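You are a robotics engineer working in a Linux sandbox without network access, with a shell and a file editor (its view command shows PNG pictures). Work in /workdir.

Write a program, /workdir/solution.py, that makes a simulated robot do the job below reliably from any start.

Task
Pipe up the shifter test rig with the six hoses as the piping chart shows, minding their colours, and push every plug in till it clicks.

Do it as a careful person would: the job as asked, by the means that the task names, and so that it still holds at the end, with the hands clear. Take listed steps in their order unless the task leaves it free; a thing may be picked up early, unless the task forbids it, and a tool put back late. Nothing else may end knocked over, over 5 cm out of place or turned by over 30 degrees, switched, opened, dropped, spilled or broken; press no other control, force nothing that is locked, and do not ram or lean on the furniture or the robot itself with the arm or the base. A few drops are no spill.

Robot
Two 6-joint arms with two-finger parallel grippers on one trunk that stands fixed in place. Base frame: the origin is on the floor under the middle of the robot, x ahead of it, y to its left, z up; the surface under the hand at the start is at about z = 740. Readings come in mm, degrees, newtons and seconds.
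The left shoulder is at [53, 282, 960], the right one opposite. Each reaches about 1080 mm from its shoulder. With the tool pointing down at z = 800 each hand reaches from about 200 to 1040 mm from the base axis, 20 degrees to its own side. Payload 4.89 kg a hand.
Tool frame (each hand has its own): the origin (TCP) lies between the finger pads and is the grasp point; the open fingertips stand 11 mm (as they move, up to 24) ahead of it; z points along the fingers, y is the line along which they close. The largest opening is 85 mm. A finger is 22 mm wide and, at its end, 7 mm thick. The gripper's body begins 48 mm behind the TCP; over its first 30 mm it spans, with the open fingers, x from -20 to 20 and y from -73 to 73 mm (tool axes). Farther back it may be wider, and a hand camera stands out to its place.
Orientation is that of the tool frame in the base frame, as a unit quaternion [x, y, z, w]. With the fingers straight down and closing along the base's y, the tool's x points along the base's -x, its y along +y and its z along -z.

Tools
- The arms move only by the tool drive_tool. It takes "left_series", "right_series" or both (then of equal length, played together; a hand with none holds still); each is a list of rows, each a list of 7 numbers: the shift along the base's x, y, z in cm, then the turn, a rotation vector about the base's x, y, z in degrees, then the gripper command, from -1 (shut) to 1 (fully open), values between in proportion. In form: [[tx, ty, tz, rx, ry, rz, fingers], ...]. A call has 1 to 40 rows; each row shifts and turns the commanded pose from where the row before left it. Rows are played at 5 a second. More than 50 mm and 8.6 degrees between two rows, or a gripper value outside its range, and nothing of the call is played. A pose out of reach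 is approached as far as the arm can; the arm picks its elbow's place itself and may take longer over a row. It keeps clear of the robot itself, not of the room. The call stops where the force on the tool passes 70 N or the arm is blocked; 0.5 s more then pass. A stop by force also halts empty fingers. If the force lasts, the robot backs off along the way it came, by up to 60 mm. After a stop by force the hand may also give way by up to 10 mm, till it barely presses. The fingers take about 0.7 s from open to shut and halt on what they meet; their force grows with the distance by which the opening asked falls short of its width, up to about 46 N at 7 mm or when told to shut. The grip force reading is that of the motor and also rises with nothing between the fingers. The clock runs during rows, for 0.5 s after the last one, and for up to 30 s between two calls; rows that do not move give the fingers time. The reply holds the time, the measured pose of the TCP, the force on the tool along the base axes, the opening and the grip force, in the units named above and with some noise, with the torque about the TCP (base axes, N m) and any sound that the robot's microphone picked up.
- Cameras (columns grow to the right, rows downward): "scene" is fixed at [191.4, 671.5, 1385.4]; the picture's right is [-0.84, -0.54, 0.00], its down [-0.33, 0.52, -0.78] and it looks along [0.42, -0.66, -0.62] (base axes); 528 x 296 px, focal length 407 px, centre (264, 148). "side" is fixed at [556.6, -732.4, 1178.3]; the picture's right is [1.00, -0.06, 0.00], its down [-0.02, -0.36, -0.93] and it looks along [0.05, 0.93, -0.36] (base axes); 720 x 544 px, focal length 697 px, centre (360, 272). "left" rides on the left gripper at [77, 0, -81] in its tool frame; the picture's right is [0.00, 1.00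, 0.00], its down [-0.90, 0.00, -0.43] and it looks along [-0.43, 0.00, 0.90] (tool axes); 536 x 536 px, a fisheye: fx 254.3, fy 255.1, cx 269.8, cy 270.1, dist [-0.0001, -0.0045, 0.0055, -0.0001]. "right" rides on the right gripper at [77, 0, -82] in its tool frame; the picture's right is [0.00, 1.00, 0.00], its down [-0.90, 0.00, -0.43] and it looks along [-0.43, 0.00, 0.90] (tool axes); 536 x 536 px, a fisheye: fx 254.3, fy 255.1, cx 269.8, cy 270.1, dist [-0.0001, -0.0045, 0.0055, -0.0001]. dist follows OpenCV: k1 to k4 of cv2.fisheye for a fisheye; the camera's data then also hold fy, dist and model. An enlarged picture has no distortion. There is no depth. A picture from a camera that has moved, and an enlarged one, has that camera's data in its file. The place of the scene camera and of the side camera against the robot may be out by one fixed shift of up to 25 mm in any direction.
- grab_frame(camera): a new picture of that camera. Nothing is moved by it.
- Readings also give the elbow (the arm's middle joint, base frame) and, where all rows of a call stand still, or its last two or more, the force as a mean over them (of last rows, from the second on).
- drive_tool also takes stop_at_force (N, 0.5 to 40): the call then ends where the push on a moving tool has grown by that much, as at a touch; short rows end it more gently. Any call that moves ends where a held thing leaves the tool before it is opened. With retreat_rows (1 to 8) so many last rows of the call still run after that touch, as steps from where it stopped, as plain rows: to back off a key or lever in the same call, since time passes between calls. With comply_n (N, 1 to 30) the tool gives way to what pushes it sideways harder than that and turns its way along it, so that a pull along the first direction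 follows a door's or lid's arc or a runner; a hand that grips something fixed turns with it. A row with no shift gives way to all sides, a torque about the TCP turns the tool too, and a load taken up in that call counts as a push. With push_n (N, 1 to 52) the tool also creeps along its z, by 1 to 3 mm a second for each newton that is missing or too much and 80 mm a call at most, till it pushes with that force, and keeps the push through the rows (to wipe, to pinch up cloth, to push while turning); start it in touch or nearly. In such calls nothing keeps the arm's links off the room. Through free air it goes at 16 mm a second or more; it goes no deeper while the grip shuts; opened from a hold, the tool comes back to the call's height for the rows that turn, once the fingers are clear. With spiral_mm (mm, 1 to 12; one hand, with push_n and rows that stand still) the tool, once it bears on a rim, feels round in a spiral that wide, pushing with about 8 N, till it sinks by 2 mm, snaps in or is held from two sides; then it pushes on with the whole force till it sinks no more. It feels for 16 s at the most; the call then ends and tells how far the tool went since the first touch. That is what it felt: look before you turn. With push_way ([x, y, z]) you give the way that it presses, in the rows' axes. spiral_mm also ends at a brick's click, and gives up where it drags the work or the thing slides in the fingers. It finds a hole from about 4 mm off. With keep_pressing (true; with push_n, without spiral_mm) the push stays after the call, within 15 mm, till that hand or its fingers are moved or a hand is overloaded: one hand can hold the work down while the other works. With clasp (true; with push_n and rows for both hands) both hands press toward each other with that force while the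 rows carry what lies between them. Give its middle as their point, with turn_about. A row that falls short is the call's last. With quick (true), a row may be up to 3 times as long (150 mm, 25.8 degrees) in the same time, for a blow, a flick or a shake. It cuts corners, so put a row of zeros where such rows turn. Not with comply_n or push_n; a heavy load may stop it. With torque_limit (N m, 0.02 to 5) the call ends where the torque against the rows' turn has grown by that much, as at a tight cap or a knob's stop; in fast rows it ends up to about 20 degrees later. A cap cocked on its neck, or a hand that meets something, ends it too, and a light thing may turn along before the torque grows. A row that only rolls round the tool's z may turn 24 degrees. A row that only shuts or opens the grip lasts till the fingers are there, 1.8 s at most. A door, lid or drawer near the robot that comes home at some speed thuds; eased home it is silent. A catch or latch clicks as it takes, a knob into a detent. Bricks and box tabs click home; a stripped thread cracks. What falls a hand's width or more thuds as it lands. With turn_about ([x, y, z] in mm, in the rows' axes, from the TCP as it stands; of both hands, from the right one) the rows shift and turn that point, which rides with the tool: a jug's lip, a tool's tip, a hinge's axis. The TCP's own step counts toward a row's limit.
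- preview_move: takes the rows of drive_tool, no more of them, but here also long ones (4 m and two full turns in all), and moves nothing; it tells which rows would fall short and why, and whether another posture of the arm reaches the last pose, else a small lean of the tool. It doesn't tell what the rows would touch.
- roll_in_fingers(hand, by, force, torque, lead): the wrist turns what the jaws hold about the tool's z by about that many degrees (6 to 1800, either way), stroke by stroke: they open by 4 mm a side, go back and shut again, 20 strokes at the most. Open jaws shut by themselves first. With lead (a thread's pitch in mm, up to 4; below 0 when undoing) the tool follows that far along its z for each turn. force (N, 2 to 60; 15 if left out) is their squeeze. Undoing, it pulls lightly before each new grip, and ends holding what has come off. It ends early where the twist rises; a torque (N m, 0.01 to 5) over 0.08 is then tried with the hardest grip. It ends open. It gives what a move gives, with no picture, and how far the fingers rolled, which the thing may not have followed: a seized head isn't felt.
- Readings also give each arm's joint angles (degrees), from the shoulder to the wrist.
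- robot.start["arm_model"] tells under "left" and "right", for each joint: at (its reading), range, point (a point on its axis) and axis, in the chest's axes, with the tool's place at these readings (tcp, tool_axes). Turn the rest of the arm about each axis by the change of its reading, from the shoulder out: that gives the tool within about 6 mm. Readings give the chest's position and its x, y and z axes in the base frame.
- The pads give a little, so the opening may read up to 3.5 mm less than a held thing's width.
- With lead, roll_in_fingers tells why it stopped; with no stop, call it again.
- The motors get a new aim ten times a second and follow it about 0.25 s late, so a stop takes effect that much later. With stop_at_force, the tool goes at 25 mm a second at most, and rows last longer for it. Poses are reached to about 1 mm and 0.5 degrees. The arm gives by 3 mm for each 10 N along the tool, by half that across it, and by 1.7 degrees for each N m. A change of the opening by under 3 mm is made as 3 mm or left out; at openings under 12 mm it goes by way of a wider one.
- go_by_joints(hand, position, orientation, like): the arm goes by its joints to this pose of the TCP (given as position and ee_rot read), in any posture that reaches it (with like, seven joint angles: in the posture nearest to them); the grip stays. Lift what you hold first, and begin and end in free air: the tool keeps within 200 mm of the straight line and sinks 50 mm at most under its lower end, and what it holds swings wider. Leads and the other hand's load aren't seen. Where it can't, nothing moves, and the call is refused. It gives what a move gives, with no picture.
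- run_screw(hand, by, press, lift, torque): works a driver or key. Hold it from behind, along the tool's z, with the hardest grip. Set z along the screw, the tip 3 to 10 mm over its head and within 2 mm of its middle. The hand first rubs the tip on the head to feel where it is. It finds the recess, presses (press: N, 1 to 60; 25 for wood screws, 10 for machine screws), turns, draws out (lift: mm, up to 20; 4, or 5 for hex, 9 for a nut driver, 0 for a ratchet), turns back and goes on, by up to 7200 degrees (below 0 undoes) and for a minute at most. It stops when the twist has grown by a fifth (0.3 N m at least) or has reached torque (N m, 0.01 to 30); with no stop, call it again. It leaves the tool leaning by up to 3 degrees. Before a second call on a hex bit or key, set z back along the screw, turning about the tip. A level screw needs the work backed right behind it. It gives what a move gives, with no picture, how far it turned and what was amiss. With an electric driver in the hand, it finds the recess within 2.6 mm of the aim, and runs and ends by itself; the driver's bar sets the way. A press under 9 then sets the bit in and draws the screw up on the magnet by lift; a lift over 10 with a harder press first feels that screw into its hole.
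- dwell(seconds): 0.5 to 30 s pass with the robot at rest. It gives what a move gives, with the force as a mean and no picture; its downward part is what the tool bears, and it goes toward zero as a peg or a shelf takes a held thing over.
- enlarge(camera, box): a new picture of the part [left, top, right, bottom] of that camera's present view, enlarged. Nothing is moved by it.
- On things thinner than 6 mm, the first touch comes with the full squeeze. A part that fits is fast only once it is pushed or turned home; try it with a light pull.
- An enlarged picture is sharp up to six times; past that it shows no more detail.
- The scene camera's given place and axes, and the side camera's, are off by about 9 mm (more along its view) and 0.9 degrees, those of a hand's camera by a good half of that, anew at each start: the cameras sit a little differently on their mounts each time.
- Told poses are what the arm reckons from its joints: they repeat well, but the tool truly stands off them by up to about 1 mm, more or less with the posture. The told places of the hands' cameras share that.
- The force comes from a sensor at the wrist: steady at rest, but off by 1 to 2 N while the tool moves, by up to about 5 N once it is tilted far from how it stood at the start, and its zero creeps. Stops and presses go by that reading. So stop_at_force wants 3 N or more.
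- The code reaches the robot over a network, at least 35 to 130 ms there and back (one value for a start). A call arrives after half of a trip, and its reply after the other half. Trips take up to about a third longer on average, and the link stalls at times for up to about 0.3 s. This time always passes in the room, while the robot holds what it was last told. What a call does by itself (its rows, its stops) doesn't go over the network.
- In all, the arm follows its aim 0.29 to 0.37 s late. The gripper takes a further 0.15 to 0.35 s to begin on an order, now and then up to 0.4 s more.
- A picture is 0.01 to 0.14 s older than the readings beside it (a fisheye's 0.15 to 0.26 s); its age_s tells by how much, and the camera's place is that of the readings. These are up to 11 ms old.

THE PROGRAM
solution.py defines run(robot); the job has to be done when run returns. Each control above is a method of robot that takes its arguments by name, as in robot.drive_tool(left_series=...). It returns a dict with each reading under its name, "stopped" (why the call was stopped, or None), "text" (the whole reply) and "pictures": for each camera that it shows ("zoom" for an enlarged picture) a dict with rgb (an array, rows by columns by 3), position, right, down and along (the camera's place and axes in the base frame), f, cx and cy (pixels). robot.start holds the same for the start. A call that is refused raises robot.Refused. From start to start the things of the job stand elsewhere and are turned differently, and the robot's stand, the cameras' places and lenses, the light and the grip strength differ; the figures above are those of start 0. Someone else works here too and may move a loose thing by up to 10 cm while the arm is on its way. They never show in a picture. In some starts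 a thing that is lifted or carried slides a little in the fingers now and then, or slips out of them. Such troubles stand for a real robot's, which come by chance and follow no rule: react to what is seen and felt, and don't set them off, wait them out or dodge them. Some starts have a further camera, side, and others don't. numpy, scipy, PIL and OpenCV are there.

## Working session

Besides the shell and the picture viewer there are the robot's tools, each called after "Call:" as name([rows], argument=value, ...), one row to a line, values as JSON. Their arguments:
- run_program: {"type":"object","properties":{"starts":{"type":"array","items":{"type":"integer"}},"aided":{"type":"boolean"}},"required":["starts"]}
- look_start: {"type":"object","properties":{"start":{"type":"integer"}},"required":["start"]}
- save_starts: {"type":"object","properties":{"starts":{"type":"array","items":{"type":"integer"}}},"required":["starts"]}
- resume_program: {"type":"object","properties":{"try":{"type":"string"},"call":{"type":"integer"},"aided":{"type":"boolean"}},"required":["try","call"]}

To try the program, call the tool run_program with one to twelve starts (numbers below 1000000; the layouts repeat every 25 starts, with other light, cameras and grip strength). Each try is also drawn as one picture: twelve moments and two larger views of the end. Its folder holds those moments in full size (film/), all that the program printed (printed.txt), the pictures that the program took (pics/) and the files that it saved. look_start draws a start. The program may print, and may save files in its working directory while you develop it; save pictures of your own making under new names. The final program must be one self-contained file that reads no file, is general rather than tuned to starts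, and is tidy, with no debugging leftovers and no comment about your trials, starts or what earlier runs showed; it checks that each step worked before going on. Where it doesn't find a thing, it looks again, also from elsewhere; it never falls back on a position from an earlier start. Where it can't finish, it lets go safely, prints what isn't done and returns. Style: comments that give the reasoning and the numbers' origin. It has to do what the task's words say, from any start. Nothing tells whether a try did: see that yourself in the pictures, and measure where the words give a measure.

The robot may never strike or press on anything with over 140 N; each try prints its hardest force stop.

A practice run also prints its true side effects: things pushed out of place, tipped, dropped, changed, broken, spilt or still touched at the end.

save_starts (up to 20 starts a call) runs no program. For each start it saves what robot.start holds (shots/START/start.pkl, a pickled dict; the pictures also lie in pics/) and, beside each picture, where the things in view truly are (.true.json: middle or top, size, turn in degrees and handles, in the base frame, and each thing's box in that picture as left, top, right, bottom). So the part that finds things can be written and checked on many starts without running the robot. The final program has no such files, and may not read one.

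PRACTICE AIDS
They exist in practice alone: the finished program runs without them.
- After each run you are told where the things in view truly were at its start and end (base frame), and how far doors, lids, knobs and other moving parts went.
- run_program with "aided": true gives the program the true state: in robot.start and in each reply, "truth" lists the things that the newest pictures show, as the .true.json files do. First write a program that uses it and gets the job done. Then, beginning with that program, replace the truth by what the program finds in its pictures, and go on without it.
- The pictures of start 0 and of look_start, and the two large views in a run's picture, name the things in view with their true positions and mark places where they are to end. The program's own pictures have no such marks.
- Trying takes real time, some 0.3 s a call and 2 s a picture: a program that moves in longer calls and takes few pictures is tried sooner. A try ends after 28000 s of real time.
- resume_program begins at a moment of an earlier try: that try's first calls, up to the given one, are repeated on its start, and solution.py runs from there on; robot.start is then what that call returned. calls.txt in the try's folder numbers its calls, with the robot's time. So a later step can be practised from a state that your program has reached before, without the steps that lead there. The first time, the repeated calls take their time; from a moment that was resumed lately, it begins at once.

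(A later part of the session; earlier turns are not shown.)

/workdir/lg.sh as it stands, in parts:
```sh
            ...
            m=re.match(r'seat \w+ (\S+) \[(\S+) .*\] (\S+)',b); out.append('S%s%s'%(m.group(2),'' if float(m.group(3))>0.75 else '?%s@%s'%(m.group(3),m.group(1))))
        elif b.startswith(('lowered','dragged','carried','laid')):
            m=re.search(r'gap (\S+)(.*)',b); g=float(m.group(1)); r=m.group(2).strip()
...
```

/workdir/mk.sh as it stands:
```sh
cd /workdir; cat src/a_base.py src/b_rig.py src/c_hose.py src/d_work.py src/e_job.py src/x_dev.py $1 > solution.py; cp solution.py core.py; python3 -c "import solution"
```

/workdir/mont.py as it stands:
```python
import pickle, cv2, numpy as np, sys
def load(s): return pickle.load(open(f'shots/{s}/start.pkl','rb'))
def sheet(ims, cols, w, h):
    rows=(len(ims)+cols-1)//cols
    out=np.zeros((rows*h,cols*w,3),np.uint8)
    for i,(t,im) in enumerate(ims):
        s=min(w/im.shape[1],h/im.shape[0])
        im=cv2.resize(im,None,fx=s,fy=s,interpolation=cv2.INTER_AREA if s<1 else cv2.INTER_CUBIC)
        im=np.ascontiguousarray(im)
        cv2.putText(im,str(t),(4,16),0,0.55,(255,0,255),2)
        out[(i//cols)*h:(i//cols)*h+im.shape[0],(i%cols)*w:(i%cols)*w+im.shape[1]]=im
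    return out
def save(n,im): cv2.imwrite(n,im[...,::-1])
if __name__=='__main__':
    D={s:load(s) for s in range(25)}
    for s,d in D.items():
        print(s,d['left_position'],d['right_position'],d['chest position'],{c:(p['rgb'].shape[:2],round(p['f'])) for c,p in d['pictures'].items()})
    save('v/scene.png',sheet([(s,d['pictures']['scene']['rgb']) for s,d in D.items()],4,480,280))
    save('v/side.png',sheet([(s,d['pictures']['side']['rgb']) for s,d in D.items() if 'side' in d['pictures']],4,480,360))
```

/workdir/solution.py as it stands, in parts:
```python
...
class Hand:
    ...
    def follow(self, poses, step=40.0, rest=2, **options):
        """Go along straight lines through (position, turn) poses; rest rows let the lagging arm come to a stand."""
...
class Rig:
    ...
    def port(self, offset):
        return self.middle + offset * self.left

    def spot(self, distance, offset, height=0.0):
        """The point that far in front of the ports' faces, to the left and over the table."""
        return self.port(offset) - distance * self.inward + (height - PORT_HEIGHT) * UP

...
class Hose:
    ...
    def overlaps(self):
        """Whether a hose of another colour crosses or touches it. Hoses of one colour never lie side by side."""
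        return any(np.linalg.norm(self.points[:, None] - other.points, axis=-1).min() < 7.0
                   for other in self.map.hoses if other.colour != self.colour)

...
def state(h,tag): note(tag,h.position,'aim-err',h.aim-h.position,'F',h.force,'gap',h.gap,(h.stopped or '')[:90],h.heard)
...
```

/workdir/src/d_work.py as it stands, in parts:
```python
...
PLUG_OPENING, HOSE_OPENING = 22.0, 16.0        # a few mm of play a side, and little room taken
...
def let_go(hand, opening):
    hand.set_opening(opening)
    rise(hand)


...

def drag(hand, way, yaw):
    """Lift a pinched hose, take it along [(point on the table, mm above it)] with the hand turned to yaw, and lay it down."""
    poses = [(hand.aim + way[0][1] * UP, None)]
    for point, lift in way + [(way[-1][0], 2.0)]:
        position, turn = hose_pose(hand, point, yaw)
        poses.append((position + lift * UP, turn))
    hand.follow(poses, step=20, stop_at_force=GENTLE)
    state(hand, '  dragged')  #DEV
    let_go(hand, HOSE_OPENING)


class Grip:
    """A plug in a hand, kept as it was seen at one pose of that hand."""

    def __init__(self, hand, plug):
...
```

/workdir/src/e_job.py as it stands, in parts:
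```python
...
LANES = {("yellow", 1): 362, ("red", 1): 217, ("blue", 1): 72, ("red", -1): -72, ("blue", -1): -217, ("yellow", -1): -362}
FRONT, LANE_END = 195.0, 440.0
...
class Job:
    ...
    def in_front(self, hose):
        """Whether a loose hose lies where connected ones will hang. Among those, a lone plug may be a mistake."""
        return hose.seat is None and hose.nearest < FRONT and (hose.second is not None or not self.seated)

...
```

```bash
cd /workdir; cat src/e_job.py; cat src/x_dev.py; cat src/x_exp.py
```

```text
# Loose hoses wait in lanes 145 mm apart, in the order in which they lie, from FRONT to LANE_END before the ports.
# A hose in its ports hangs out by 180 mm; a U with its plugs is 195 mm long and, once pulled, up to 110 mm wide.
LANES = {("yellow", 1): 362, ("red", 1): 217, ("blue", 1): 72, ("red", -1): -72, ("blue", -1): -217, ("yellow", -1): -362}
FRONT, LANE_END = 195.0, 440.0
HOME = 1.5                     # a plug that has clicked is seen within this of its seat; one that hasn't, 4 mm out


def side_of(offset):
    return 1 if offset > 0 else -1


class Job:
    """The left hand serves the left half of the rig (side +1), the right hand the right half (side -1)."""

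    def __init__(self, robot):
        self.robot = robot
        self.hands = {1: Hand(robot, "left"), -1: Hand(robot, "right")}
        self.seated = {}           # the colour of the plug in each port that has one, by the port's offset
        self.home = set()          # the ports whose plug was last seen fully in
        self.active = None         # the side of the hand that is at work
        self.sides = {}            # the newest map of each side, as long as nothing has been moved there
        self.looks = 0

    def park(self, hand):
        rise(hand)
        hand.go(np.array([480.0, hand.sign * 400.0, hand.table + 280.0]), tool_turn(), rest=0)

    def use(self, sign):
        """The hand of that side, with the other one out of its way."""
        if self.active != sign:
            self.park(self.hands[-sign])
            self.active = sign
        return self.hands[sign]

    def prepare(self):
        """Find the rig roughly in wide pictures, then let each hand measure the table and the ports. True if that worked."""
        views = [View(self.robot.start["pictures"][hand.side]) for hand in self.hands.values()]
        waiting = list(self.hands)
        for attempt in range(4):
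            rough, score = find_rig(views, TABLE_GUESS)
            note('rough', rough.middle, rough.yaw, round(score, 2))  #DEV
            while waiting and score > 0.45:                    # bare wood scores a third, the rig 0.6 or more
                sign = waiting[0]
                spots = [rough.spot(430 - 25 * k, sign * (140 + 55 * ((k + attempt) % 4))) for k in range(4)]
                if not (feel_table(self.use(sign), spots) and calibrate(self.hands[sign], rough)):
                    break
                waiting.pop(0)
            if not waiting:
                return True
            views = []
            for sign in self.hands:
                hand = self.use(sign)
                hand.opening = FULL_GAP
                rise(hand)
                hand.go(np.array([560.0 + 40 * attempt, sign * (90.0 + 50 * attempt), TABLE_GUESS + 270]), tool_turn(0, 15), rest=4)
                views.append(hand.look())
        return False

    def survey(self, sign, distance, offset, height=260.0):
        """A map from over this place, or rather from near it: each look is from elsewhere, in case one misses something."""
        self.looks += 1
        shift = 18.0 * heading(137.5 * self.looks)
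        return survey(self.use(sign), distance + shift[0] / 2, offset + shift[1], height, self.seated)

    def survey_side(self, sign):
        self.sides[sign] = self.survey(sign, 205, sign * 180, 350)
        return self.sides[sign]

    def loose_hoses(self):
        """The loose hoses on both sides, each with the side whose ports it is meant for, as [(hose, side)]."""
        maps = [self.sides.get(sign) or self.survey_side(sign) for sign in (self.active, -self.active)]
        seen = [hose for table_map in maps for hose in table_map.hoses if hose.seat is None]
        hoses, result = [], []
        for hose in sorted(seen, key=lambda h: (h.second is None, -h.map.hand.sign * h.offset)):     # the maps overlap
            if not any(hose.shares_plug(other, 18.0) for other in hoses):
                hoses.append(hose)
        for hose in hoses:
            sides = [sign for sign in self.hands if all(c != hose.colour or side_of(p) != sign for p, c in self.seated.items())]
            twins = [h.offset for h in hoses if h.colour == hose.colour and h.second and hose.second]
            parting = np.mean(twins if len(twins) == 2 else [LANES[hose.colour, sign] for sign in self.hands])
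            if sides:
                result.append((hose, sides[0] if len(sides) == 1 else side_of(hose.offset - parting)))
        return result

    def in_front(self, hose):
        """Whether a loose hose lies where connected ones will hang. Among those, a lone plug may be a mistake."""
        return hose.seat is None and hose.nearest < FRONT and (hose.second is not None or not self.seated)

    def tow(self, hose, sign):
        """Bring a loose hose into its lane on that side, so that the plugs trail and point at the rig. True if it was moved."""
        note('tow', hose.colour, sign)  #DEV
        distance, offset = hose.map.hand.rig.local(hose.bend)
        self.sides = {side: m for side, m in self.sides.items() if side != sign and not any(map(m.holds, hose.points))}
        table_map = self.survey(sign, distance - 65, offset)
        hand, rig = table_map.hand, table_map.hand.rig
        again = [h for h in table_map.hoses if h.seat is None and len(h.path) > 25 and h.shares_plug(hose, 30.0)]
        hose = max(again, key=lambda h: (h.second is not None, len(h.path)), default=None)
        if hose is None:
            self.sides.clear()
            return False
        # A neat hose is held 10 steps beside its bend: on the bend its legs would spread, farther off they would close.
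        middle, room = np.linalg.norm(hose.path - hose.bend, axis=1).argmin(), distance < LANE_END - 100
        beside = 10 if room and hose.is_neat() and not self.seated else 2
        swing = np.clip(wrap(rig.yaw - hose.yaw), -MOST_SWING, MOST_SWING)
        held = pinch(hose, [middle - beside, middle + beside], swing, self.seated)
        if held is None:
            return False
        (centre, yaw), lane = held, LANES[hose.colour, sign]
        end = rig.spot(LANE_END, lane)
        if room and np.linalg.norm(centre - hose.bend) > 20:
            # Held by a leg, it is pulled along the table, since it would kink if it hung.
            way = [(rig.spot(np.clip(distance + 20, FRONT + 35, LANE_END - 80), lane), 22), (end, 22)]
        else:
            # Lifted until it hangs, which frees it of other hoses and restores its shape, and draped down.
            end = within_reach(hand, end, 3.0)
            way = [(end + 150 * rig.inward, 190), (end + 50 * rig.inward, 95), (end, 22)]
            note('  high', hose.overlaps())  #DEV
        reach = Rotation.from_euler("z", swing, degrees=True).apply(centre - hose.bend)
        drag(hand, [(point + reach, lift) for point, lift in way], yaw + swing)
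        return True

    def clear_front(self, most_tows):
        """Lay the loose hoses into their lanes, so that none gets buried. The rearmost goes first: its way is free."""
        failures = 0
        for _ in range(most_tows):
            strays = sorted((pair for pair in self.loose_hoses() if self.in_front(pair[0])), key=lambda pair: -pair[0].farthest)
            if not strays:
                return
            failures = 0 if self.tow(*strays[failures % len(strays)]) else failures + 1

    def free_plug(self, hose, plug, sign):
        """Move a plug that the fingers can't get at by its hose, to a clear place on that side of the other plug."""
        note('free', hose.colour)  #DEV
        hand, mate = hose.map.hand, hose.second if plug is hose.first else hose.first
        options = []
        for lag in (0, 15, 30, 45):            # friction holds the springy U within these bounds
            for side in range(45, 160, 14):
                rear = mate.rear - lag * heading(mate.yaw) + sign * side * mate.side
                goal = Plug(plug.colour, [*rear[:2], hose.map.level], mate.yaw + sign * (side - 52) / 3)
                way = np.linalg.norm(goal.middle - plug.middle)
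                if way > 20 and hand.rig.clears(*plug_pose(goal), PLUG_OPENING + 12, self.seated):
                    crowding = hose.map.crowding(goal.point(GRASP_POINT), goal.yaw, PLUG_OPENING + 16, plug.colour, np.inf, plug)
                    options.append((crowding / CLEAR + abs(side - 70) / 50 + way / 200, goal))
        if not options:
            return
        goal = min(options, key=lambda option: option[0])[1]
        swing = np.clip(wrap(goal.yaw - plug.yaw), -MOST_SWING, MOST_SWING)
        held = pinch(hose, [6 if plug is hose.first else len(hose.path) - 7], swing, self.seated, leeway=20.0)
        if held:
            centre, yaw = held
            reach = Rotation.from_euler("z", swing, degrees=True).apply(centre - plug.rear)
            # Drawn back by its length first, since it may lie under a hose that hangs from a port.
            hand.shift(10 * UP - PLUG_LENGTH * plug.axis, step=10, rest=0, stop_at_force=GENTLE)
            drag(hand, [(goal.rear + reach, 55)], yaw + swing)

    def draw_out(self, hose):
        """Where a hose from a port can't be followed to its other plug, pull its last sure piece out into the open."""
        note('draw out', hose.colour)  #DEV
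        hand, rig = hose.map.hand, hose.map.hand.rig
        held = len(hose.path) > 20 and pinch(hose, [min(len(hose.path) - 5, 48)], 0.0, self.seated)
        if held:
            centre, yaw = held
            length = np.linalg.norm(hose.path - centre, axis=1).argmin() * TRACE_STEP
            way = heading(rig.yaw + 180 - side_of(hose.seat) * (15 + self.looks * 17 % 30))
            drag(hand, [(hose.first.rear + 0.85 * length * way, 55)], yaw)

    def check(self, colour, port):
        """See whether a port has its plug, push one that stands out again, and note the outcome."""
        hand = self.use(side_of(port))
        self.home.discard(port)
        for pushes_left in (2, 1, 0):
            plug = see_in_port(hand, colour, port)
            if plug is None:
                self.seated.pop(port, None)
                return
            self.seated[port] = colour
            if hand.rig.local(plug.point(NUT_END))[0] < HOME:
                self.home.add(port)
                return
            if pushes_left:
                push_again(hand, plug)

    def plug_in(self, plug, port, swing):
        hand = self.use(side_of(port))
        self.sides.clear()
        grip = take_plug(hand, plug)
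        if grip is None:
            return
        entered = carry(grip, port, swing) and enter(grip, port)
        if not (entered and push_home(grip)):
            lay_down(grip)
        let_go(hand, PLUG_OPENING + 3)
        if entered:
            self.check(plug.colour, port)

    def first_end(self, colour, port, tidy):
        """One step toward getting a loose hose of this colour into a port. With tidy, disorder is put right first."""
        sign = side_of(port)
        table_map = self.survey_side(sign)
        whole = [h for h in table_map.hoses if h.colour == colour and h.seat is None and h.second]
        hose = max(whole, key=lambda h: sign * h.offset, default=None)
        if tidy and any(self.in_front(h) for h in table_map.hoses):
            self.clear_front(3)
        elif hose is None or sign * hose.offset < -40:         # it may be partly hidden, or on the other side
            self.sides.pop(-sign, None)
            hose = max((h for h, _ in self.loose_hoses() if h.colour == colour), key=lambda h: sign * h.offset, default=None)
            if hose is not None:
                self.tow(hose, sign)
        elif tidy and not hose.is_neat():
            self.tow(hose, sign)
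        elif can_take(table_map, hose.end_on(-sign), self.seated):
            self.plug_in(hose.end_on(-sign), port, sign * 70)
        else:
            self.free_plug(hose, hose.end_on(-sign), -sign)

    def second_end(self, port, tidy):
        """One step toward getting the free plug of the hose that hangs in this port's mate into this port."""
        seat = MATE[port]
        sign, outward = side_of(port), side_of(port - seat)
        for distance, height in ((120, 270), (170, 350)):      # close by, where the plug tends to roll, then more widely
            table_map = self.survey(sign, distance, seat + 90 * outward, height)
            hose = next((h for h in table_map.hoses if h.seat == seat), None)
            if hose is not None and hose.second is not None:
                break
        if tidy and any(self.in_front(h) for h in table_map.hoses):
            self.clear_front(2)
        elif hose is None or hose.second is None:
            self.check(self.seated[seat], seat)
            if hose is not None and seat in self.seated:
                self.draw_out(hose)
        elif can_take(table_map, hose.second, self.seated):
            self.plug_in(hose.second, port, 0)
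        else:
            self.free_plug(hose, hose.second, outward)

    def connect(self, colour, inner, outer):
        """Every step begins with a new look, so whatever slipped or was moved is simply found where it now is."""
        self.hands[side_of(inner)].misses.clear()
        for attempt in range(12):
            tidy = attempt % 4 < 3                             # disorder that won't go away must not hold up the job
            empty = [port for port in (inner, outer) if port not in self.seated]
            note('connect', colour, inner, outer, 'empty', empty)  #DEV
            if len(empty) == 2:
                self.first_end(colour, inner, tidy)
            elif empty:
                self.second_end(empty[0], tidy)
            else:
                return

    def pipe_up(self):
        self.clear_front(12)
        colours = {PORTS[name]: colour for colour, *names in CHART for name in names}
        for _ in range(3):
            for colour, inner, outer in CHART:
                checkpoint(self)  #DEV
                self.connect(colour, PORTS[inner], PORTS[outer])
            for port in sorted(colours):       # later work may have tugged at a plug
                self.check(colours[port], port)
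            if len(self.home) == len(PORTS):
                return

    def leave(self):
        """Open the fingers where they are and take both hands clear."""
        for hand in self.hands.values():
            if hand.opening < HOSE_OPENING:
                hand.set_opening(PLUG_OPENING)
            self.park(hand)


def run(robot):
    job = Job(robot)
    try:
        if job.prepare():
            job.pipe_up()
        else:
            print("The rig's ports were not found.")
    except robot.Refused as refusal:
        print("Stopped, since the robot refused a call:", refusal)
    job.leave()
    missing = [name for name, port in PORTS.items() if port not in job.home]
    print("Not done: no plug is home in " + ", ".join(missing) + "." if missing else "All twelve plugs are home.")

import pickle, os
LOG=[]; CALLS=[0]
def note(*a):
    with open('log.txt','a') as f: print('%4d'%CALLS[0],*[np.round(x,1) if isinstance(x,(np.ndarray,float,np.floating)) else x for x in a],file=f)
def keep(tag,im):
    LOG.append(tag); note('  pic',len(LOG),tag); cv2.imwrite('dev_%03d_%s.jpg'%(len(LOG),tag),np.ascontiguousarray(np.clip(im[...,::-1]*0.85,0,255).astype(np.uint8)),[1,88])
def drawmap(M,plugs=(),paths=(),marks=()):
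    im=np.clip(M.view.sample(M.view.rgb,M.points),0,255).astype(np.uint8)
    for p in paths: cv2.polylines(im,[np.round(M.pixel(p)).astype(np.int32)],False,(255,255,255),1)
    for p in plugs:
        a,b=np.round(M.pixel(p.point(np.array([0,45.])))).astype(int); cv2.line(im,tuple(map(int,a)),tuple(map(int,b)),(0,0,0),1); cv2.circle(im,tuple(map(int,a)),2,(0,255,0),-1)
    for p in marks: cv2.circle(im,tuple(map(int,np.round(M.pixel(p)))),4,(255,0,255),1)
    return np.ascontiguousarray(im.transpose(1,0,2)[::-1,::-1])
def state(h,tag): note(tag,h.position,'aim-err',h.aim-h.position,'F',h.force,'gap',h.gap,(h.stopped or '')[:90],h.heard)
def dump(hands,name): pickle.dump({s:(h.mount,h.table,h.wood,h.rig and (h.rig.middle,h.rig.yaw),h.opening,h.lens,h.camera_offset,h.camera_axes) for s,h in hands.items()},open(name,'wb'))
def undump(robot,name):
    D=pickle.load(open(name,'rb')); H={}
    robot.start['pictures']={s:D[s][5] for s in D}
    for s,d in D.items():
        h=H[s]=Hand(robot,s); h.mount,h.table,h.wood,r,h.opening,h.lens,h.camera_offset,h.camera_axes=d; h.rig=r and Rig(*r)
    return H
def outside(robot,cam,centre,half=200):
    v=View(pickle.load(open('/workdir/shots/0/start.pkl','rb'))['pictures'][cam]); c=v.project(centre); r=half*v.focal[0]/np.linalg.norm(centre-v.position)
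    H,W=v.rgb.shape[:2]
    return robot.enlarge(camera=cam,box=[int(max(0,c[0]-r)),int(max(0,c[1]-r)),int(min(W,c[0]+r)),int(min(H,c[1]+r))])['pictures']['zoom']['rgb']
def keep_map(M):
    keep('map',drawmap(M,[p for h in M.hoses for p in h.plugs],[h.path for h in M.hoses]))
    note('  hoses',[(h.colour[0],h.seat,len(h.path)*(1 if h.second else -1)) for h in M.hoses])
def checkpoint(job):
    dump({h.side:h for h in job.hands.values()},'state_%d.pkl'%CALLS[0]); note('checkpoint',job.seated)
LIMIT=1900
class OutOfTime(BaseException): pass
def tick(t):
    CALLS[0]=t
    if t>LIMIT: raise OutOfTime()
def watch(h):
    if (h.stopped and 'changed by as much' not in h.stopped) or (h.heard and h.heard not in ('snap','None','[]')) or np.linalg.norm(h.force)>58:
        import traceback
        note('WATCH',h.side,h.position,'yaw',yaw_of(h.turn.apply([0,1,0]))-90,'F',h.force,h.stopped,h.heard,[f.name+str(f.lineno) for f in traceback.extract_stack()[-7:-2]])
_run=run
def run(robot):
    try: _run(robot)
    except OutOfTime: print('dev time limit')

# fault injection
LIMIT=2600
RNG=[None]
def rng(hand):
    if RNG[0] is None: RNG[0]=np.random.default_rng(int(abs(hand.mount).sum()*1e6))
    return RNG[0]
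_follow=Hand.follow
def follow(self,poses,*a,**k):
    if getattr(self,'sab',False):
        self.sab=False; r=rng(self); i=int(r.integers(len(poses))); i=len(poses)-1 if r.random()<0.3 else i
        p0=self.aim if i==0 else poses[i-1][0]; f=r.uniform(0.4,1)
        _follow(self,list(poses[:i])+[(p0+(poses[i][0]-p0)*f,poses[i][1])],*a,**k)
        note('  DROP',i,len(poses),np.array(self.rig.local(self.position)),self.position[2]-self.table)
        self.set_opening(self.gap+8); self.wait(3); self.set_opening(0.); self.stopped='slip'; return
    _follow(self,poses,*a,**k)
Hand.follow=follow
_carry=carry
def carry(grip,*a):
    r=rng(grip.hand); u=r.random(); grip.hand.sab=u<0.3
    if u>0.7:
        d=np.r_[r.normal(0,2)*grip.plug.axis[:2],r.uniform(0,3),0,r.normal(0,4)]; note('  SLIDE',d); grip.plug=grip.plug.with_values(grip.plug.values()+d)
    return _carry(grip,*a)
_drag=drag
def drag(hand,*a):
    hand.sab=rng(hand).random()<0.25
    return _drag(hand,*a)
```

```bash
cd /workdir; cat src/x_hook.py; cat runs/032_start27/log.txt; cat runs/032_start27/printed.txt | tail; ls runs | tail -30
```

```text
def run(robot):
    global LIMIT; LIMIT=1e9
    H=undump(robot,sorted(__import__('glob').glob('/workdir/runs/028_start27/state_*.pkl'))[0]); h=H['left']; h.opening=0.0
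    def snap(t):
        keep(t+'_scene',outside(robot,'scene',np.array([680,230,880.]),220)); state(h,t)
    let_go(h,HOSE_OPENING); snap('a')
    h.go(h.rig.spot(45,146,170),step=20,stop_at_force=15); snap('b')
    h.go(h.rig.spot(45,146,250),step=20,stop_at_force=15); snap('c')
    h.go(h.rig.spot(45,146,380),step=20,stop_at_force=15); snap('d')
2209   pic 1 a_scene
2209 a [629.4 260.4 870. ] aim-err [-0.1  0.  -0. ] F [ 0.   0.2 -0.9] gap 16.5  
2216   pic 2 b_scene
2216 b [739.7 194.4 909.9] aim-err [-0.4  0.2  0.1] F [-0.3  0.7 -0.5] gap 16.5  
2220   pic 3 c_scene
2220 c [739.3 194.4 989.7] aim-err [0.  0.2 0.3] F [-0.3  0.4 -0.5] gap 16.5  
2227   pic 4 d_scene
2227 d [ 739.5  194.5 1119.8] aim-err [-0.2  0.1  0.2] F [-0.3  0.6 -0.6] gap 16.5  
021_start28
021_start29
021_start38
021_start41
021_start46
021_start49
026_start139
026_start163
026_start174
026_start27
027_start114
027_start129
027_start139
027_start140
027_start163
027_start174
027_start23
027_start27
028_start103
028_start108
028_start115
028_start116
028_start119
028_start140
028_start27
028_start29
029_start103
030_start103
031_start27
032_start27
```

```bash
cd /workdir; sh lg.sh 028_start140 x | head -60; sh lg.sh 028_start115 x | head -40; cat sh.py
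```

```text
== runs/028_start140
rough0.7 cal0.1[7,6,5,4,5] cal0.1[7,5,6,4,5] 
76 Ty-1 
114 Ty1 HIGH 
166 Tb-1 p0.7 
210 Tr1 DROP 
244 Tr1 
274 Tb1 DROP 
320 b21/2: (260,25,-10) ok 
379 b21/1: (60,186,50) ok 
423 y66/2: (226,267,-20) e0.1 e-2.4 ok 
487 y66/1: (172,271,90) DROP 
524 y66/1: (26,173,10) ok pic26seat 
569 r146/2: (276,128,-30) ok 
625 r146/1: (208,335,100) ok 
676 b-21/2: 
681 Tb-1 HIGH 
728 b-21/2: 
731 Tb-1 HIGH 
777 b-21/2: 
781 Tb-1 HIGH 
828 b-21/2: (267,-168,0)!c1.572,True FREE p1.2 DROP 
860 b-21/2: 
863 Tb-1 p0.2 HIGH DROP DRAGGED(4.4 slip) 
919 b-21/2: 
923 Tb-1 HIGH DROP 
953 b-21/2: 
956 Tb-1 HIGH DROP DRAGGED(4.0 slip) 
990 b-21/2: (463,-271,-180) FREE DROP DRAGGED(1.1 slip) 
1025 b-21/2: 
1028 Tb-1 BELOW-3.5,0.69 HIGH DROP DRAGGED(4.4 slip) 
1084 b-21/2: (263,-228,-10) DROP 
1113 b-21/2: (261,-193,0)!c0.185,True FREE p5.8 LOWERED(16.1 st6) 
1130 b-21/2: (261,-193,0)!c0.185,True FREE p5.8 
1161 r-66/2: 
1164 Tr-1 HIGH 
1213 r-66/2: (259,-22,10) ok 
1269 r-66/1: (34,-206,-30) ok 
1309 y-146/2: 
1311 Ty-1 p0.6 HIGH DRAGGED(4.0 st35) 
1357 y-146/2: 
1360 Ty-1 p0.6 LOWERED(16.1 st6) 
1377 y-146/2: 
1380 Ty-1 p1.0 LOWERED(16.5 st6) 
1398 y-146/2: (213,-318,0) DROP 
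1427 y-146/2: 
1430 Ty-1 p0.5 LOWERED(15.6 st6) 
1447 y-146/2: 
1450 Ty-1 p0.6 HIGH 
1493 y-146/2: 
1497 Ty-1 p0.2 HIGH DROP 
1532 y-146/2: (259,-380,-30)!c1.728,True FREE p0.4 BELOW3.5,0.82 
1564 y-146/2: 
1567 Ty-1 p0.6 BELOW3.5,0.72 LOWERED(15.6 st7) HIGH 
1614 y-146/2: 
1617 Ty-1 p0.8 HIGH DRAGGED(4.0 st33) 
1662 y-146/2: 
1665 Ty-1 p0.4 LOWERED(15.6 st7) HIGH 
1710 y-146/2: (216,-379,0) DROP S0.?0.0@-256 pic77seat S0.?0.0@-256 pic78seat S0.?0.0@-256 pic79seat S0.9 S0.?0.0@-146 pic80seat S0.?0.0@-146 pic81seat S0.?0.0@-146 pic82seat S0.2?0.1@-106 pic83seat S0.?0.0@-106 pic84seat S-0.?0.0@-106 pic85seat S0.5 S0.5?0.1@-21 pic86seat S0.?0.0@-21 pic87seat S0.?0.0@-21 pic88seat S.. 
1798 b-21/2: (289,-244,10) DROP 
== runs/028_start115
rough0.7 cal0.2[7,7,6,4,5] cal0.0[6,5,6,4,5] 
73 Ty-1 LOWERED(16.5 st7) 
110 Ty1 HIGH 
162 Tb-1 p0.7 
208 Tr1 
242 Tb1 
283 b21/2: (259,51,0) INHAND[-3.4, -1.2, 16.0],0.9 LAID(14.3 ) 
332 b21/2: 
341 Tb1 LOWERED(15.6 st7) HIGH DROP 
386 Tb1 HIGH DROP 
427 Tb1 HIGH 
479 b21/2: (288,21,0) INHAND[-3.4, -1.2, -2.8],1.0 ok 
536 b21/1: (293,165,130) ok 
588 y66/2: (226,270,-20) DROP 
629 y66/2: 
637 Ty1 HIGH DROP 
703 y66/2: (241,240,-30)!c0.031,True ok 
760 y66/1: (172,267,90) ok 
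810 r146/2: (268,172,-10) DROP 
846 r146/2: 
855 Tr1 HIGH 
900 r146/2: (279,117,-30) DROP 
941 r146/2: (17,173,10) DROP 
969 r146/2: 
977 Tr1 HIGH DRAGGED(2.9 ) 
1026 r146/2: (294,93,-40) ok 
1083 r146/1: (219,326,100) e4.7 P33 P37* S1. 
1137 b-21/2: 
1143 Tb-1 p0.2 HIGH 
1188 b-21/2: 
1191 Tb-1 p0.1 HIGH DROP DRAGGED(4.0 slip) 
1236 b-21/2: 
1240 Tb-1 HIGH DROP 
1290 b-21/2: (256,-163,10)!c1.451,True FREE p0.5 
1320 b-21/2: (270,-239,-20) e0.1 e-2.1 ok 
1393 b-21/1: (210,-240,-100) ok 
1444 r-66/2: (273,-127,0)!c0.600,True FREE 
1475 r-66/2: (283,-66,20) INHAND[-0.4, -2.3, -0.2],0.8 ok 
1529 r-66/1: (111,-253,-70) DROP 
from mont import *
import glob
run=sorted(glob.glob('runs/*'))[-1] if sys.argv[1]=='-' else glob.glob('runs/'+sys.argv[1])[0]
F=sorted(glob.glob(run+'/dev_*'+(sys.argv[2] if len(sys.argv)>2 else '')+'*'))
cols=int(sys.argv[3]) if len(sys.argv)>3 else 4; w=int(sys.argv[4]) if len(sys.argv)>4 else 400
if len(sys.argv)>5: F=[f for f in F if eval(sys.argv[5],{'i':int(f.split('dev_')[1][:3])})]
I=[(f.split('dev_')[1][:-4],cv2.imread(f)[...,::-1]) for f in F]
h=int(max(im.shape[0]/im.shape[1] for _,im in I)*w); h=min(h,w)
save('v/a.png',sheet(I,cols,w,h)); print(len(I))
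```

```bash
cd /workdir; cp -r src v/src_run028; python3 - <<'P'
import re
def sub(f,a,b,n=1):
    s=open(f).read(); assert s.count(a)>=1,(f,a); 
    if n: assert s.count(a)==n,(a,s.count(a))
    open(f,'w').write(s.replace(a,b))
sub('src/d_work.py','''def drag(hand, way, yaw):
    """Lift a pinched hose, take it along [(point on the table, mm above it)] with the hand turned to yaw, and lay it down."""
''','''def drag(hand, way, yaw, seat=None):
    """Lift a pinched hose, take it along [(point on the table, mm above it)] with the hand turned to yaw, and lay it down.

    seat is the port that it hangs from, if any.
    """
''')
sub('src/d_work.py','''    state(hand, '  dragged')  #DEV
    let_go(hand, HOSE_OPENING)
''','''    state(hand, '  dragged')  #DEV
    let_go(hand, HOSE_OPENING)
    if seat is not None:
        # Had it wound round a finger, a quick move would tear at its port. Slowly up by more than its length, it slides off.
        hand.follow([(hand.rig.spot(45, seat, height), None) for height in (170, 380)], step=20, rest=0, stop_at_force=15)
        state(hand, '  shed')  #DEV
''')
sub('src/e_job.py','drag(hand, [(goal.rear + reach, 55)], yaw + swing)','drag(hand, [(goal.rear + reach, 55)], yaw + swing, hose.seat)')
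sub('src/e_job.py','drag(hand, [(hose.first.rear + 0.85 * length * way, 55)], yaw)','drag(hand, [(hose.first.rear + 0.85 * length * way, 55)], yaw, hose.seat)')
sub('src/e_job.py','''    def in_front(self, hose):
        """Whether a loose hose lies where connected ones will hang. Among those, a lone plug may be a mistake."""
        return hose.seat is None and hose.nearest < FRONT and (hose.second is not None or not self.seated)
''','''    def astray(self, hose):
        """Whether a loose hose lies where connected ones will hang, or out of its lane and across another hose."""
        if hose.seat is not None:
            return False
        if hose.second is None:                                # among connected hoses, a lone plug may be a mistake
            return hose.nearest < FRONT and not self.seated
        off_lane = min(abs(hose.offset - LANES[hose.colour, sign]) for sign in self.hands)
        return hose.nearest < FRONT or (off_lane > 40 and hose.overlaps())
''')
sub('src/e_job.py','self.in_front(','self.astray(',0)
sub('src/e_job.py','clear_front','sort_out',0)
sub('lg.sh',"'lowered','dragged',","'lowered','shed','dragged',")
P
grep -n "sort_out\|astray" src/*.py; sh mk.sh; tail -3 solution.py
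```

```text
src/e_job.py:86:    def astray(self, hose):
src/e_job.py:128:    def sort_out(self, most_tows):
src/e_job.py:132:            strays = sorted((pair for pair in self.loose_hoses() if self.astray(pair[0])), key=lambda pair: -pair[0].farthest)
src/e_job.py:208:        if tidy and any(self.astray(h) for h in table_map.hoses):
src/e_job.py:209:            self.sort_out(3)
src/e_job.py:231:        if tidy and any(self.astray(h) for h in table_map.hoses):
src/e_job.py:232:            self.sort_out(2)
src/e_job.py:257:        self.sort_out(12)
def run(robot):
    try: _run(robot)
    except OutOfTime: print('dev time limit')
```

Call:
run_program(starts=[140,215,219,208,203,227])

```text
start 140: the program ran to its end; ended at 1039 s after 497 calls; force stops 0; side effects: none; picture: runs/033_start140/film.png
truly, at the start (base frame, mm): blue hose middle [602.0, 87.0, 743.0]; blue hose plug middle [701.0, 105.0, 747.0], turned -95.0 degrees; blue hose plug middle [696.0, 53.0, 747.0], turned -95.0 degrees; blue hose middle [547.0, -137.0, 743.0]; blue hose plug middle [645.0, -144.0, 747.0], turned -109.0 degrees; blue hose plug middle [635.0, -189.0, 747.0], turned -108.0 degrees; red hose middle [583.0, 238.0, 751.0]; red hose plug middle [680.0, 213.0, 747.0], turned -121.0 degrees; red hose plug middle [653.0, 169.0, 747.0], turned -121.0 degrees; red hose middle [551.0, -94.0, 746.0]; red hose plug middle [637.0, -51.0, 747.0], turned -77.0 degrees; red hose plug middle [648.0, -76.0, 748.0], turned -67.0 degrees; yellow hose middle [506.0, 210.0, 743.0]; yellow hose plug middle [572.0, 285.0, 747.0], turned -56.0 degrees; yellow hose plug middle [601.0, 242.0, 747.0], turned -56.0 degrees; yellow hose middle [506.0, -248.0, 743.0]
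truly, at the end (base frame, mm): blue hose middle [631.0, 62.0, 768.0]; blue hose plug middle [725.0, 103.0, 785.0], turned -90.0 degrees; blue hose plug middle [725.0, 18.0, 785.0], turned -91.0 degrees; blue hose middle [631.0, -64.0, 766.0]; blue hose plug middle [725.0, -24.0, 785.0], turned -90.0 degrees; blue hose plug middle [725.0, -109.0, 785.0], turned -90.0 degrees; red hose middle [630.0, 162.0, 777.0]; red hose plug middle [725.0, 193.0, 785.0], turned -90.0 degrees; red hose plug middle [725.0, 143.0, 785.0], turned -90.0 degrees; red hose middle [634.0, -131.0, 769.0]; red hose plug middle [725.0, -69.0, 785.0], turned -90.0 degrees; red hose plug middle [725.0, -199.0, 785.0], turned -90.0 degrees; yellow hose middle [641.0, 157.0, 772.0]; yellow hose plug middle [725.0, 253.0, 785.0], turned -90.0 degrees; yellow hose plug middle [725.0, 63.0, 785.0], turned -91.0 degrees; yellow hose middle [632.0, -203.0, 770.0]
All twelve plugs are home.

start 215: the program ran to its end; ended at 1093 s after 499 calls; force stops 0; side effects: none; picture: runs/033_start215/film.png
truly, at the start (base frame, mm): blue hose middle [602.0, 87.0, 743.0]; blue hose plug middle [701.0, 105.0, 747.0], turned -95.0 degrees; blue hose plug middle [696.0, 53.0, 747.0], turned -95.0 degrees; blue hose middle [547.0, -137.0, 743.0]; blue hose plug middle [645.0, -144.0, 747.0], turned -109.0 degrees; blue hose plug middle [635.0, -189.0, 747.0], turned -108.0 degrees; red hose middle [583.0, 238.0, 751.0]; red hose plug middle [680.0, 213.0, 747.0], turned -121.0 degrees; red hose plug middle [653.0, 169.0, 747.0], turned -121.0 degrees; red hose middle [551.0, -94.0, 746.0]; red hose plug middle [637.0, -51.0, 747.0], turned -77.0 degrees; red hose plug middle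 [648.0, -76.0, 748.0], turned -67.0 degrees; yellow hose middle [506.0, 210.0, 743.0]; yellow hose plug middle [572.0, 285.0, 747.0], turned -56.0 degrees; yellow hose plug middle [601.0, 242.0, 747.0], turned -56.0 degrees; yellow hose middle [506.0, -248.0, 743.0]
truly, at the end (base frame, mm): blue hose middle [631.0, 62.0, 768.0]; blue hose plug middle [725.0, 103.0, 785.0], turned -90.0 degrees; blue hose plug middle [725.0, 18.0, 785.0], turned -90.0 degrees; blue hose middle [631.0, -64.0, 766.0]; blue hose plug middle [725.0, -24.0, 785.0], turned -90.0 degrees; blue hose plug middle [725.0, -109.0, 785.0], turned -90.0 degrees; red hose middle [630.0, 161.0, 777.0]; red hose plug middle [725.0, 193.0, 785.0], turned -89.0 degrees; red hose plug middle [725.0, 143.0, 785.0], turned -90.0 degrees; red hose middle [634.0, -131.0, 768.0]; red hose plug middle [725.0, -69.0, 785.0], turned -89.0 degrees; red hose plug middle [725.0, -199.0, 785.0], turned -90.0 degrees; yellow hose middle [641.0, 157.0, 773.0]; yellow hose plug middle [725.0, 253.0, 785.0], turned -90.0 degrees; yellow hose plug middle [725.0, 63.0, 785.0], turned -91.0 degrees; yellow hose middle [632.0, -202.0, 767.0]
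All twelve plugs are home.

start 219: the program ran to its end; ended at 1042 s after 497 calls; force stops 0; side effects: none; picture: runs/033_start219/film.png
truly, at the start (base frame, mm): blue hose middle [612.0, 94.0, 743.0]; blue hose plug middle [674.0, 174.0, 747.0], turned -53.0 degrees; blue hose plug middle [705.0, 132.0, 747.0], turned -53.0 degrees; blue hose middle [557.0, -60.0, 746.0]; blue hose plug middle [640.0, -112.0, 748.0], turned 64.0 degrees; blue hose plug middle [612.0, -135.0, 749.0], turned 27.0 degrees; red hose middle [493.0, 225.0, 743.0]; red hose plug middle [594.0, 214.0, 747.0], turned -111.0 degrees; red hose plug middle [575.0, 166.0, 747.0], turned -111.0 degrees; red hose middle [542.0, -55.0, 750.0]; red hose plug middle [598.0, 29.0, 749.0], turned -45.0 degrees; red hose plug middle [631.0, -9.0, 749.0], turned -50.0 degrees; yellow hose middle [486.0, 319.0, 743.0]; yellow hose plug middle [587.0, 325.0, 747.0], turned -102.0 degrees; yellow hose plug middle [576.0, 274.0, 747.0], turned -102.0 degrees; yellow hose middle [609.0, -214.0, 743.0]
truly, at the end (base frame, mm): blue hose middle [631.0, 110.0, 768.0]; blue hose plug middle [725.0, 153.0, 785.0], turned -90.0 degrees; blue hose plug middle [725.0, 68.0, 785.0], turned -90.0 degrees; blue hose middle [631.0, -13.0, 772.0]; blue hose plug middle [725.0, -59.0, 785.0], turned 90.0 degrees; blue hose plug middle [725.0, 26.0, 785.0], turned 90.0 degrees; red hose middle [629.0, 217.0, 773.0]; red hose plug middle [725.0, 243.0, 785.0], turned -90.0 degrees; red hose plug middle [725.0, 193.0, 785.0], turned -90.0 degrees; red hose middle [633.0, -81.0, 771.0]; red hose plug middle [725.0, -19.0, 785.0], turned -90.0 degrees; red hose plug middle [726.0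, -149.0, 785.0], turned -90.0 degrees; yellow hose middle [641.0, 206.0, 773.0]; yellow hose plug middle [725.0, 303.0, 785.0], turned -89.0 degrees; yellow hose plug middle [725.0, 114.0, 785.0], turned -91.0 degrees; yellow hose middle [632.0, -151.0, 771.0]
All twelve plugs are home.

start 208: the program ran to its end; ended at 1039 s after 491 calls; force stops 0; side effects: none; picture: runs/033_start208/film.png
truly, at the start (base frame, mm): blue hose middle [550.0, 101.0, 743.0]; blue hose plug middle [644.0, 65.0, 747.0], turned -126.0 degrees; blue hose plug middle [614.0, 23.0, 747.0], turned -126.0 degrees; blue hose middle [621.0, -158.0, 743.0]; blue hose plug middle [717.0, -129.0, 747.0], turned -89.0 degrees; blue hose plug middle [718.0, -181.0, 747.0], turned -89.0 degrees; red hose middle [616.0, 99.0, 751.0]; red hose plug middle [677.0, 178.0, 747.0], turned -53.0 degrees; red hose plug middle [708.0, 136.0, 747.0], turned -53.0 degrees; red hose middle [514.0, -9.0, 743.0]; red hose plug middle [612.0, -33.0, 747.0], turned -119.0 degrees; red hose plug middle [586.0, -79.0, 747.0], turned -119.0 degrees; yellow hose middle [616.0, 245.0, 743.0]; yellow hose plug middle [705.0, 292.0, 747.0], turned -77.0 degrees; yellow hose plug middle [717.0, 241.0, 747.0], turned -77.0 degrees; yellow hose middle [565.0, -290.0, 743.0]
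truly, at the end (base frame, mm): blue hose middle [630.0, 63.0, 769.0]; blue hose plug middle [725.0, 103.0, 785.0], turned -90.0 degrees; blue hose plug middle [725.0, 18.0, 785.0], turned -90.0 degrees; blue hose middle [631.0, -63.0, 767.0]; blue hose plug middle [725.0, -24.0, 785.0], turned -90.0 degrees; blue hose plug middle [725.0, -109.0, 785.0], turned -90.0 degrees; red hose middle [629.0, 166.0, 780.0]; red hose plug middle [725.0, 193.0, 785.0], turned -90.0 degrees; red hose plug middle [725.0, 143.0, 785.0], turned -90.0 degrees; red hose middle [633.0, -135.0, 770.0]; red hose plug middle [725.0, -69.0, 785.0], turned -89.0 degrees; red hose plug middle [725.0, -199.0, 785.0], turned -90.0 degrees; yellow hose middle [640.0, 158.0, 774.0]; yellow hose plug middle [725.0, 253.0, 785.0], turned -90.0 degrees; yellow hose plug middle [725.0, 63.0, 785.0], turned -91.0 degrees; yellow hose middle [632.0, -203.0, 770.0]
All twelve plugs are home.

start 203: the program ran to its end; ended at 959 s after 476 calls; force stops 0; side effects: none; picture: runs/033_start203/film.png
truly, at the start (base frame, mm): blue hose middle [607.0, 115.0, 743.0]; blue hose plug middle [708.0, 117.0, 747.0], turned -104.0 degrees; blue hose plug middle [696.0, 66.0, 747.0], turned -104.0 degrees; blue hose middle [539.0, -184.0, 743.0]; blue hose plug middle [620.0, -123.0, 747.0], turned -68.0 degrees; blue hose plug middle [639.0, -171.0, 747.0], turned -68.0 degrees; red hose middle [604.0, 189.0, 743.0]; red hose plug middle [702.0, 211.0, 747.0], turned -92.0 degrees; red hose plug middle [700.0, 159.0, 747.0], turned -92.0 degrees; red hose middle [596.0, -30.0, 743.0]; red hose plug middle [697.0, -31.0, 747.0], turned -105.0 degrees; red hose plug middle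 [683.0, -81.0, 747.0], turned -105.0 degrees; yellow hose middle [539.0, 317.0, 743.0]; yellow hose plug middle [640.0, 320.0, 747.0], turned -103.0 degrees; yellow hose plug middle [628.0, 270.0, 747.0], turned -103.0 degrees; yellow hose middle [591.0, -330.0, 743.0]
truly, at the end (base frame, mm): blue hose middle [631.0, 62.0, 766.0]; blue hose plug middle [725.0, 103.0, 785.0], turned -90.0 degrees; blue hose plug middle [725.0, 18.0, 785.0], turned -90.0 degrees; blue hose middle [631.0, -65.0, 767.0]; blue hose plug middle [725.0, -24.0, 785.0], turned -90.0 degrees; blue hose plug middle [725.0, -109.0, 785.0], turned -90.0 degrees; red hose middle [630.0, 163.0, 769.0]; red hose plug middle [725.0, 193.0, 785.0], turned -90.0 degrees; red hose plug middle [725.0, 143.0, 785.0], turned -90.0 degrees; red hose middle [633.0, -134.0, 770.0]; red hose plug middle [725.0, -69.0, 785.0], turned -89.0 degrees; red hose plug middle [725.0, -199.0, 785.0], turned -90.0 degrees; yellow hose middle [641.0, 156.0, 770.0]; yellow hose plug middle [725.0, 253.0, 785.0], turned -89.0 degrees; yellow hose plug middle [725.0, 64.0, 785.0], turned -91.0 degrees; yellow hose middle [632.0, -201.0, 771.0]
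All twelve plugs are home.

start 227: the program ran to its end; ended at 1022 s after 505 calls; force stops 0; side effects: none; picture: runs/033_start227/film.png
truly, at the start (base frame, mm): blue hose middle [651.0, 123.0, 743.0]; blue hose plug middle [751.0, 113.0, 747.0], turned -111.0 degrees; blue hose plug middle [732.0, 64.0, 747.0], turned -111.0 degrees; blue hose middle [594.0, -103.0, 743.0]; blue hose plug middle [693.0, -85.0, 747.0], turned -95.0 degrees; blue hose plug middle [689.0, -137.0, 747.0], turned -95.0 degrees; red hose middle [668.0, 263.0, 743.0]; red hose plug middle [765.0, 236.0, 747.0], turned -120.0 degrees; red hose plug middle [738.0, 192.0, 747.0], turned -120.0 degrees; red hose middle [561.0, 51.0, 743.0]; red hose plug middle [661.0, 39.0, 747.0], turned -112.0 degrees; red hose plug middle [642.0, -9.0, 747.0], turned -112.0 degrees; yellow hose middle [677.0, 367.0, 743.0]; yellow hose plug middle [772.0, 401.0, 747.0], turned -85.0 degrees; yellow hose plug middle [776.0, 349.0, 747.0], turned -85.0 degrees; yellow hose middle [709.0, -336.0, 743.0]
truly, at the end (base frame, mm): blue hose middle [681.0, 111.0, 767.0]; blue hose plug middle [775.0, 153.0, 785.0], turned -90.0 degrees; blue hose plug middle [775.0, 68.0, 785.0], turned -90.0 degrees; blue hose middle [682.0, -13.0, 766.0]; blue hose plug middle [775.0, 26.0, 785.0], turned -90.0 degrees; blue hose plug middle [775.0, -59.0, 785.0], turned -90.0 degrees; red hose middle [679.0, 218.0, 772.0]; red hose plug middle [775.0, 243.0, 785.0], turned -90.0 degrees; red hose plug middle [775.0, 193.0, 785.0], turned -90.0 degrees; red hose middle [683.0, -85.0, 769.0]; red hose plug middle [775.0, -19.0, 785.0], turned -89.0 degrees; red hose plug middle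 [775.0, -149.0, 785.0], turned -90.0 degrees; yellow hose middle [691.0, 206.0, 772.0]; yellow hose plug middle [775.0, 303.0, 785.0], turned -90.0 degrees; yellow hose plug middle [775.0, 113.0, 785.0], turned -90.0 degrees; yellow hose middle [682.0, -153.0, 770.0]
All twelve plugs are home.
```

```bash
cd /workdir; sh lg.sh 033_; grep -h table runs/033_*/log.txt
```

```text
== runs/033_start140
rough0.7 cal0.1[7,6,5,4,5] cal0.2[7,6,6,4,5] | 74 Ty-1 | 112 Ty1 HIGH | 163 Tb-1 p0.6 | 207 Tr-1 p0.3 HIGH | 257 Tr1 | 296 Tb1 | 338 b21/2: (259,21,-10) ok | 397 b21/1: (92,203,60) ok | 443 y66/2: (226,273,-10)!c0.733,True FREE p0.8 | 472 y66/2: (279,288,-20) ok | 531 y66/1: (169,270,90) INHAND[0.6, -1.3, 1.1],0.5 ok | 581 r146/2: (265,187,0) ok | 635 r146/1: (208,329,100) ok | 686 b-21/2: (260,-186,0) ok | 745 b-21/1: (173,-207,-90) ok | 796 r-66/2: (267,-118,-30) ok | 850 r-66/1: (178,-270,-90) ok | 901 y-146/2: (249,-311,10) ok | 957 y-146/1: (174,-335,-90) ok S..
1035 All twelve plugs are home.
== runs/033_start203
rough0.6 cal0.1[7,6,5,4,5] cal0.1[7,5,6,4,5] | 73 Ty1 LOWERED(16.4 st7) | 105 Tb-1 | 145 Ty-1 | 182 Tr-1 | 225 Tr1 | 260 Tb1 | 303 b21/2: (260,22,-10) INHAND[-0.3, -2.4, -0.4],0.9 ok | 362 b21/1: (104,205,70) ok | 405 y66/2: (237,328,0) INHAND[-0.1, -2.3, -0.1],0.8 ok | 460 y66/1: (167,257,90) ok | 508 r146/2: (261,194,0) ok | 563 r146/1: (170,336,90) ok | 615 b-21/2: (257,-173,10) ok | 672 b-21/1: (177,-208,-90) ok | 723 r-66/2: (255,-58,0) ok | 779 r-66/1: (41,-224,-40) ok | 822 y-146/2: (240,-338,0) ok | 879 y-146/1: (170,-340,-90) ok S..
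955 All twelve plugs are home.
== runs/033_start208
rough0.7 cal0.0[7,6,5,4,5] cal0.0[6,6,6,4,5] | 74 Tr-1 | 119 Tb1 HIGH | 168 Ty-1 | 204 Ty1 | 245 Tb-1 | 286 Tr1 | 337 b21/2: (264,5,-20) ok | 397 b21/1: (139,229,80) ok | 446 y66/2: (236,342,0) ok | 506 y66/1: (108,246,70) ok | 546 r146/2: (268,195,0) ok | 595 r146/1: (146,341,80) ok | 644 b-21/2: (261,-200,0) ok | 705 b-21/1: (176,-214,-90) ok | 757 r-66/2: (257,-23,10) ok | 814 r-66/1: (15,-161,-20)!c0.000,False FREE | 854 r-66/1: (43,-182,-40) ok | 899 y-146/2: (249,-306,10) ok | 955 y-146/1: (175,-339,-90) ok S..
1035 All twelve plugs are home.
== runs/033_start215
rough0.7 cal0.2[7,6,6,4,5] cal0.2[7,5,6,4,5] | 77 Ty-1 | 115 Ty1 LOWERED(16.3 st7) HIGH | 168 Tb-1 p0.6 LOWERED(15.6 st7) | 214 Tr-1 p0.3 HIGH | 266 Tr1 | 305 Tb1 | 349 b21/2: (260,23,-10) ok | 410 b21/1: (92,204,60) ok | 458 y66/2: | 461 Ty1 HIGH | 508 y66/2: (222,282,-10)!c0.026,True ok | 566 y66/1: (170,277,90) ok | 615 r146/2: (264,190,0) ok | 672 r146/1: (195,331,100) ok | 726 b-21/2: (258,-184,0) ok | 787 b-21/1: (174,-207,-90) ok | 837 r-66/2: (263,-94,-20) ok | 895 r-66/1: (168,-266,-90) ok | 947 y-146/2: (250,-311,10) ok | 1004 y-146/1: (172,-334,-90) e5.2 P38 P46 P44* S-0.1 S-0.1 S..
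1088 All twelve plugs are home.
== runs/033_start219
rough0.7 cal0.0[6,7,5,4,5] cal0.1[7,6,6,4,5] | 74 Ty1 | 105 Tr1 | 143 Tr-1 HIGH | 194 Tb-1 HIGH | 250 Ty-1 | 292 Tb1 | 338 b21/2: (264,50,0) ok | 397 b21/1: (136,213,80) ok | 444 y66/2: (242,309,-10) ok | 502 y66/1: (169,259,90) ok | 553 r146/2: (264,172,-10) ok | 609 r146/1: (152,338,80) ok | 658 b-21/2: (259,-193,0)!c1.374,True FREE p0.4 | 692 b-21/2: (243,-221,-20) ok | 746 b-21/1: (198,-215,-100) ok | 798 r-66/2: (256,-71,-10) ok | 854 r-66/1: (210,-255,-100) ok | 903 y-146/2: (255,-331,0) ok | 960 y-146/1: (170,-339,-90) ok S..
1038 All twelve plugs are home.
== runs/033_start227
rough0.7 cal0.1[7,6,5,4,5] cal0.1[6,6,6,4,5] | 72 Tr-1 | 117 Tb-1 LOWERED(15.7 st7) | 160 Tb1 | 202 Tr1 | 247 Ty1 | 284 Ty-1 | 325 b21/2: (256,59,0) e7.1 P21* S1.8 | 382 b21/1: (139,212,80) ok | 428 y66/2: (257,352,10) ok pic25seat | 488 y66/1: (165,253,90) ok | 538 r146/2: (259,172,-10) ok | 592 r146/1: (60,309,50) ok | 638 b-21/2: (262,-192,0) ok | 694 b-21/1: (175,-212,-90) ok | 745 r-66/2: (258,-22,10) ok | 801 r-66/1: (8,-135,-10)!c0.000,False FREE | 841 r-66/1: (44,-182,-40) ok | 886 y-146/2: (261,-311,10) ok | 941 y-146/1: (175,-333,-90) ok S.. S2. pic45seat S..
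1018 All twelve plugs are home.
  16 table [np.float64(739.9026622396416), np.float64(740.0026622396415)]
  49 table [np.float64(739.8026622396416), np.float64(739.9026622396416)]
  15 table [np.float64(739.6026622396415), np.float64(739.7026622396415)]
  49 table [np.float64(739.9026622396416), np.float64(740.0026622396415)]
  15 table [np.float64(739.6026622396415), np.float64(739.8026622396416)]
  49 table [np.float64(740.0026622396415), np.float64(740.1026622396415)]
  16 table [np.float64(739.9026622396416), np.float64(740.0026622396415)]
  51 table [np.float64(739.8026622396416), np.float64(739.8026622396416)]
  16 table [np.float64(739.6026622396415), np.float64(739.6026622396415)]
  49 table [np.float64(740.5026622396415), np.float64(740.6026622396415)]
  15 table [np.float64(739.4026622396416), np.float64(739.4026622396416)]
  47 table [np.float64(740.0026622396415), np.float64(740.0026622396415)]
```

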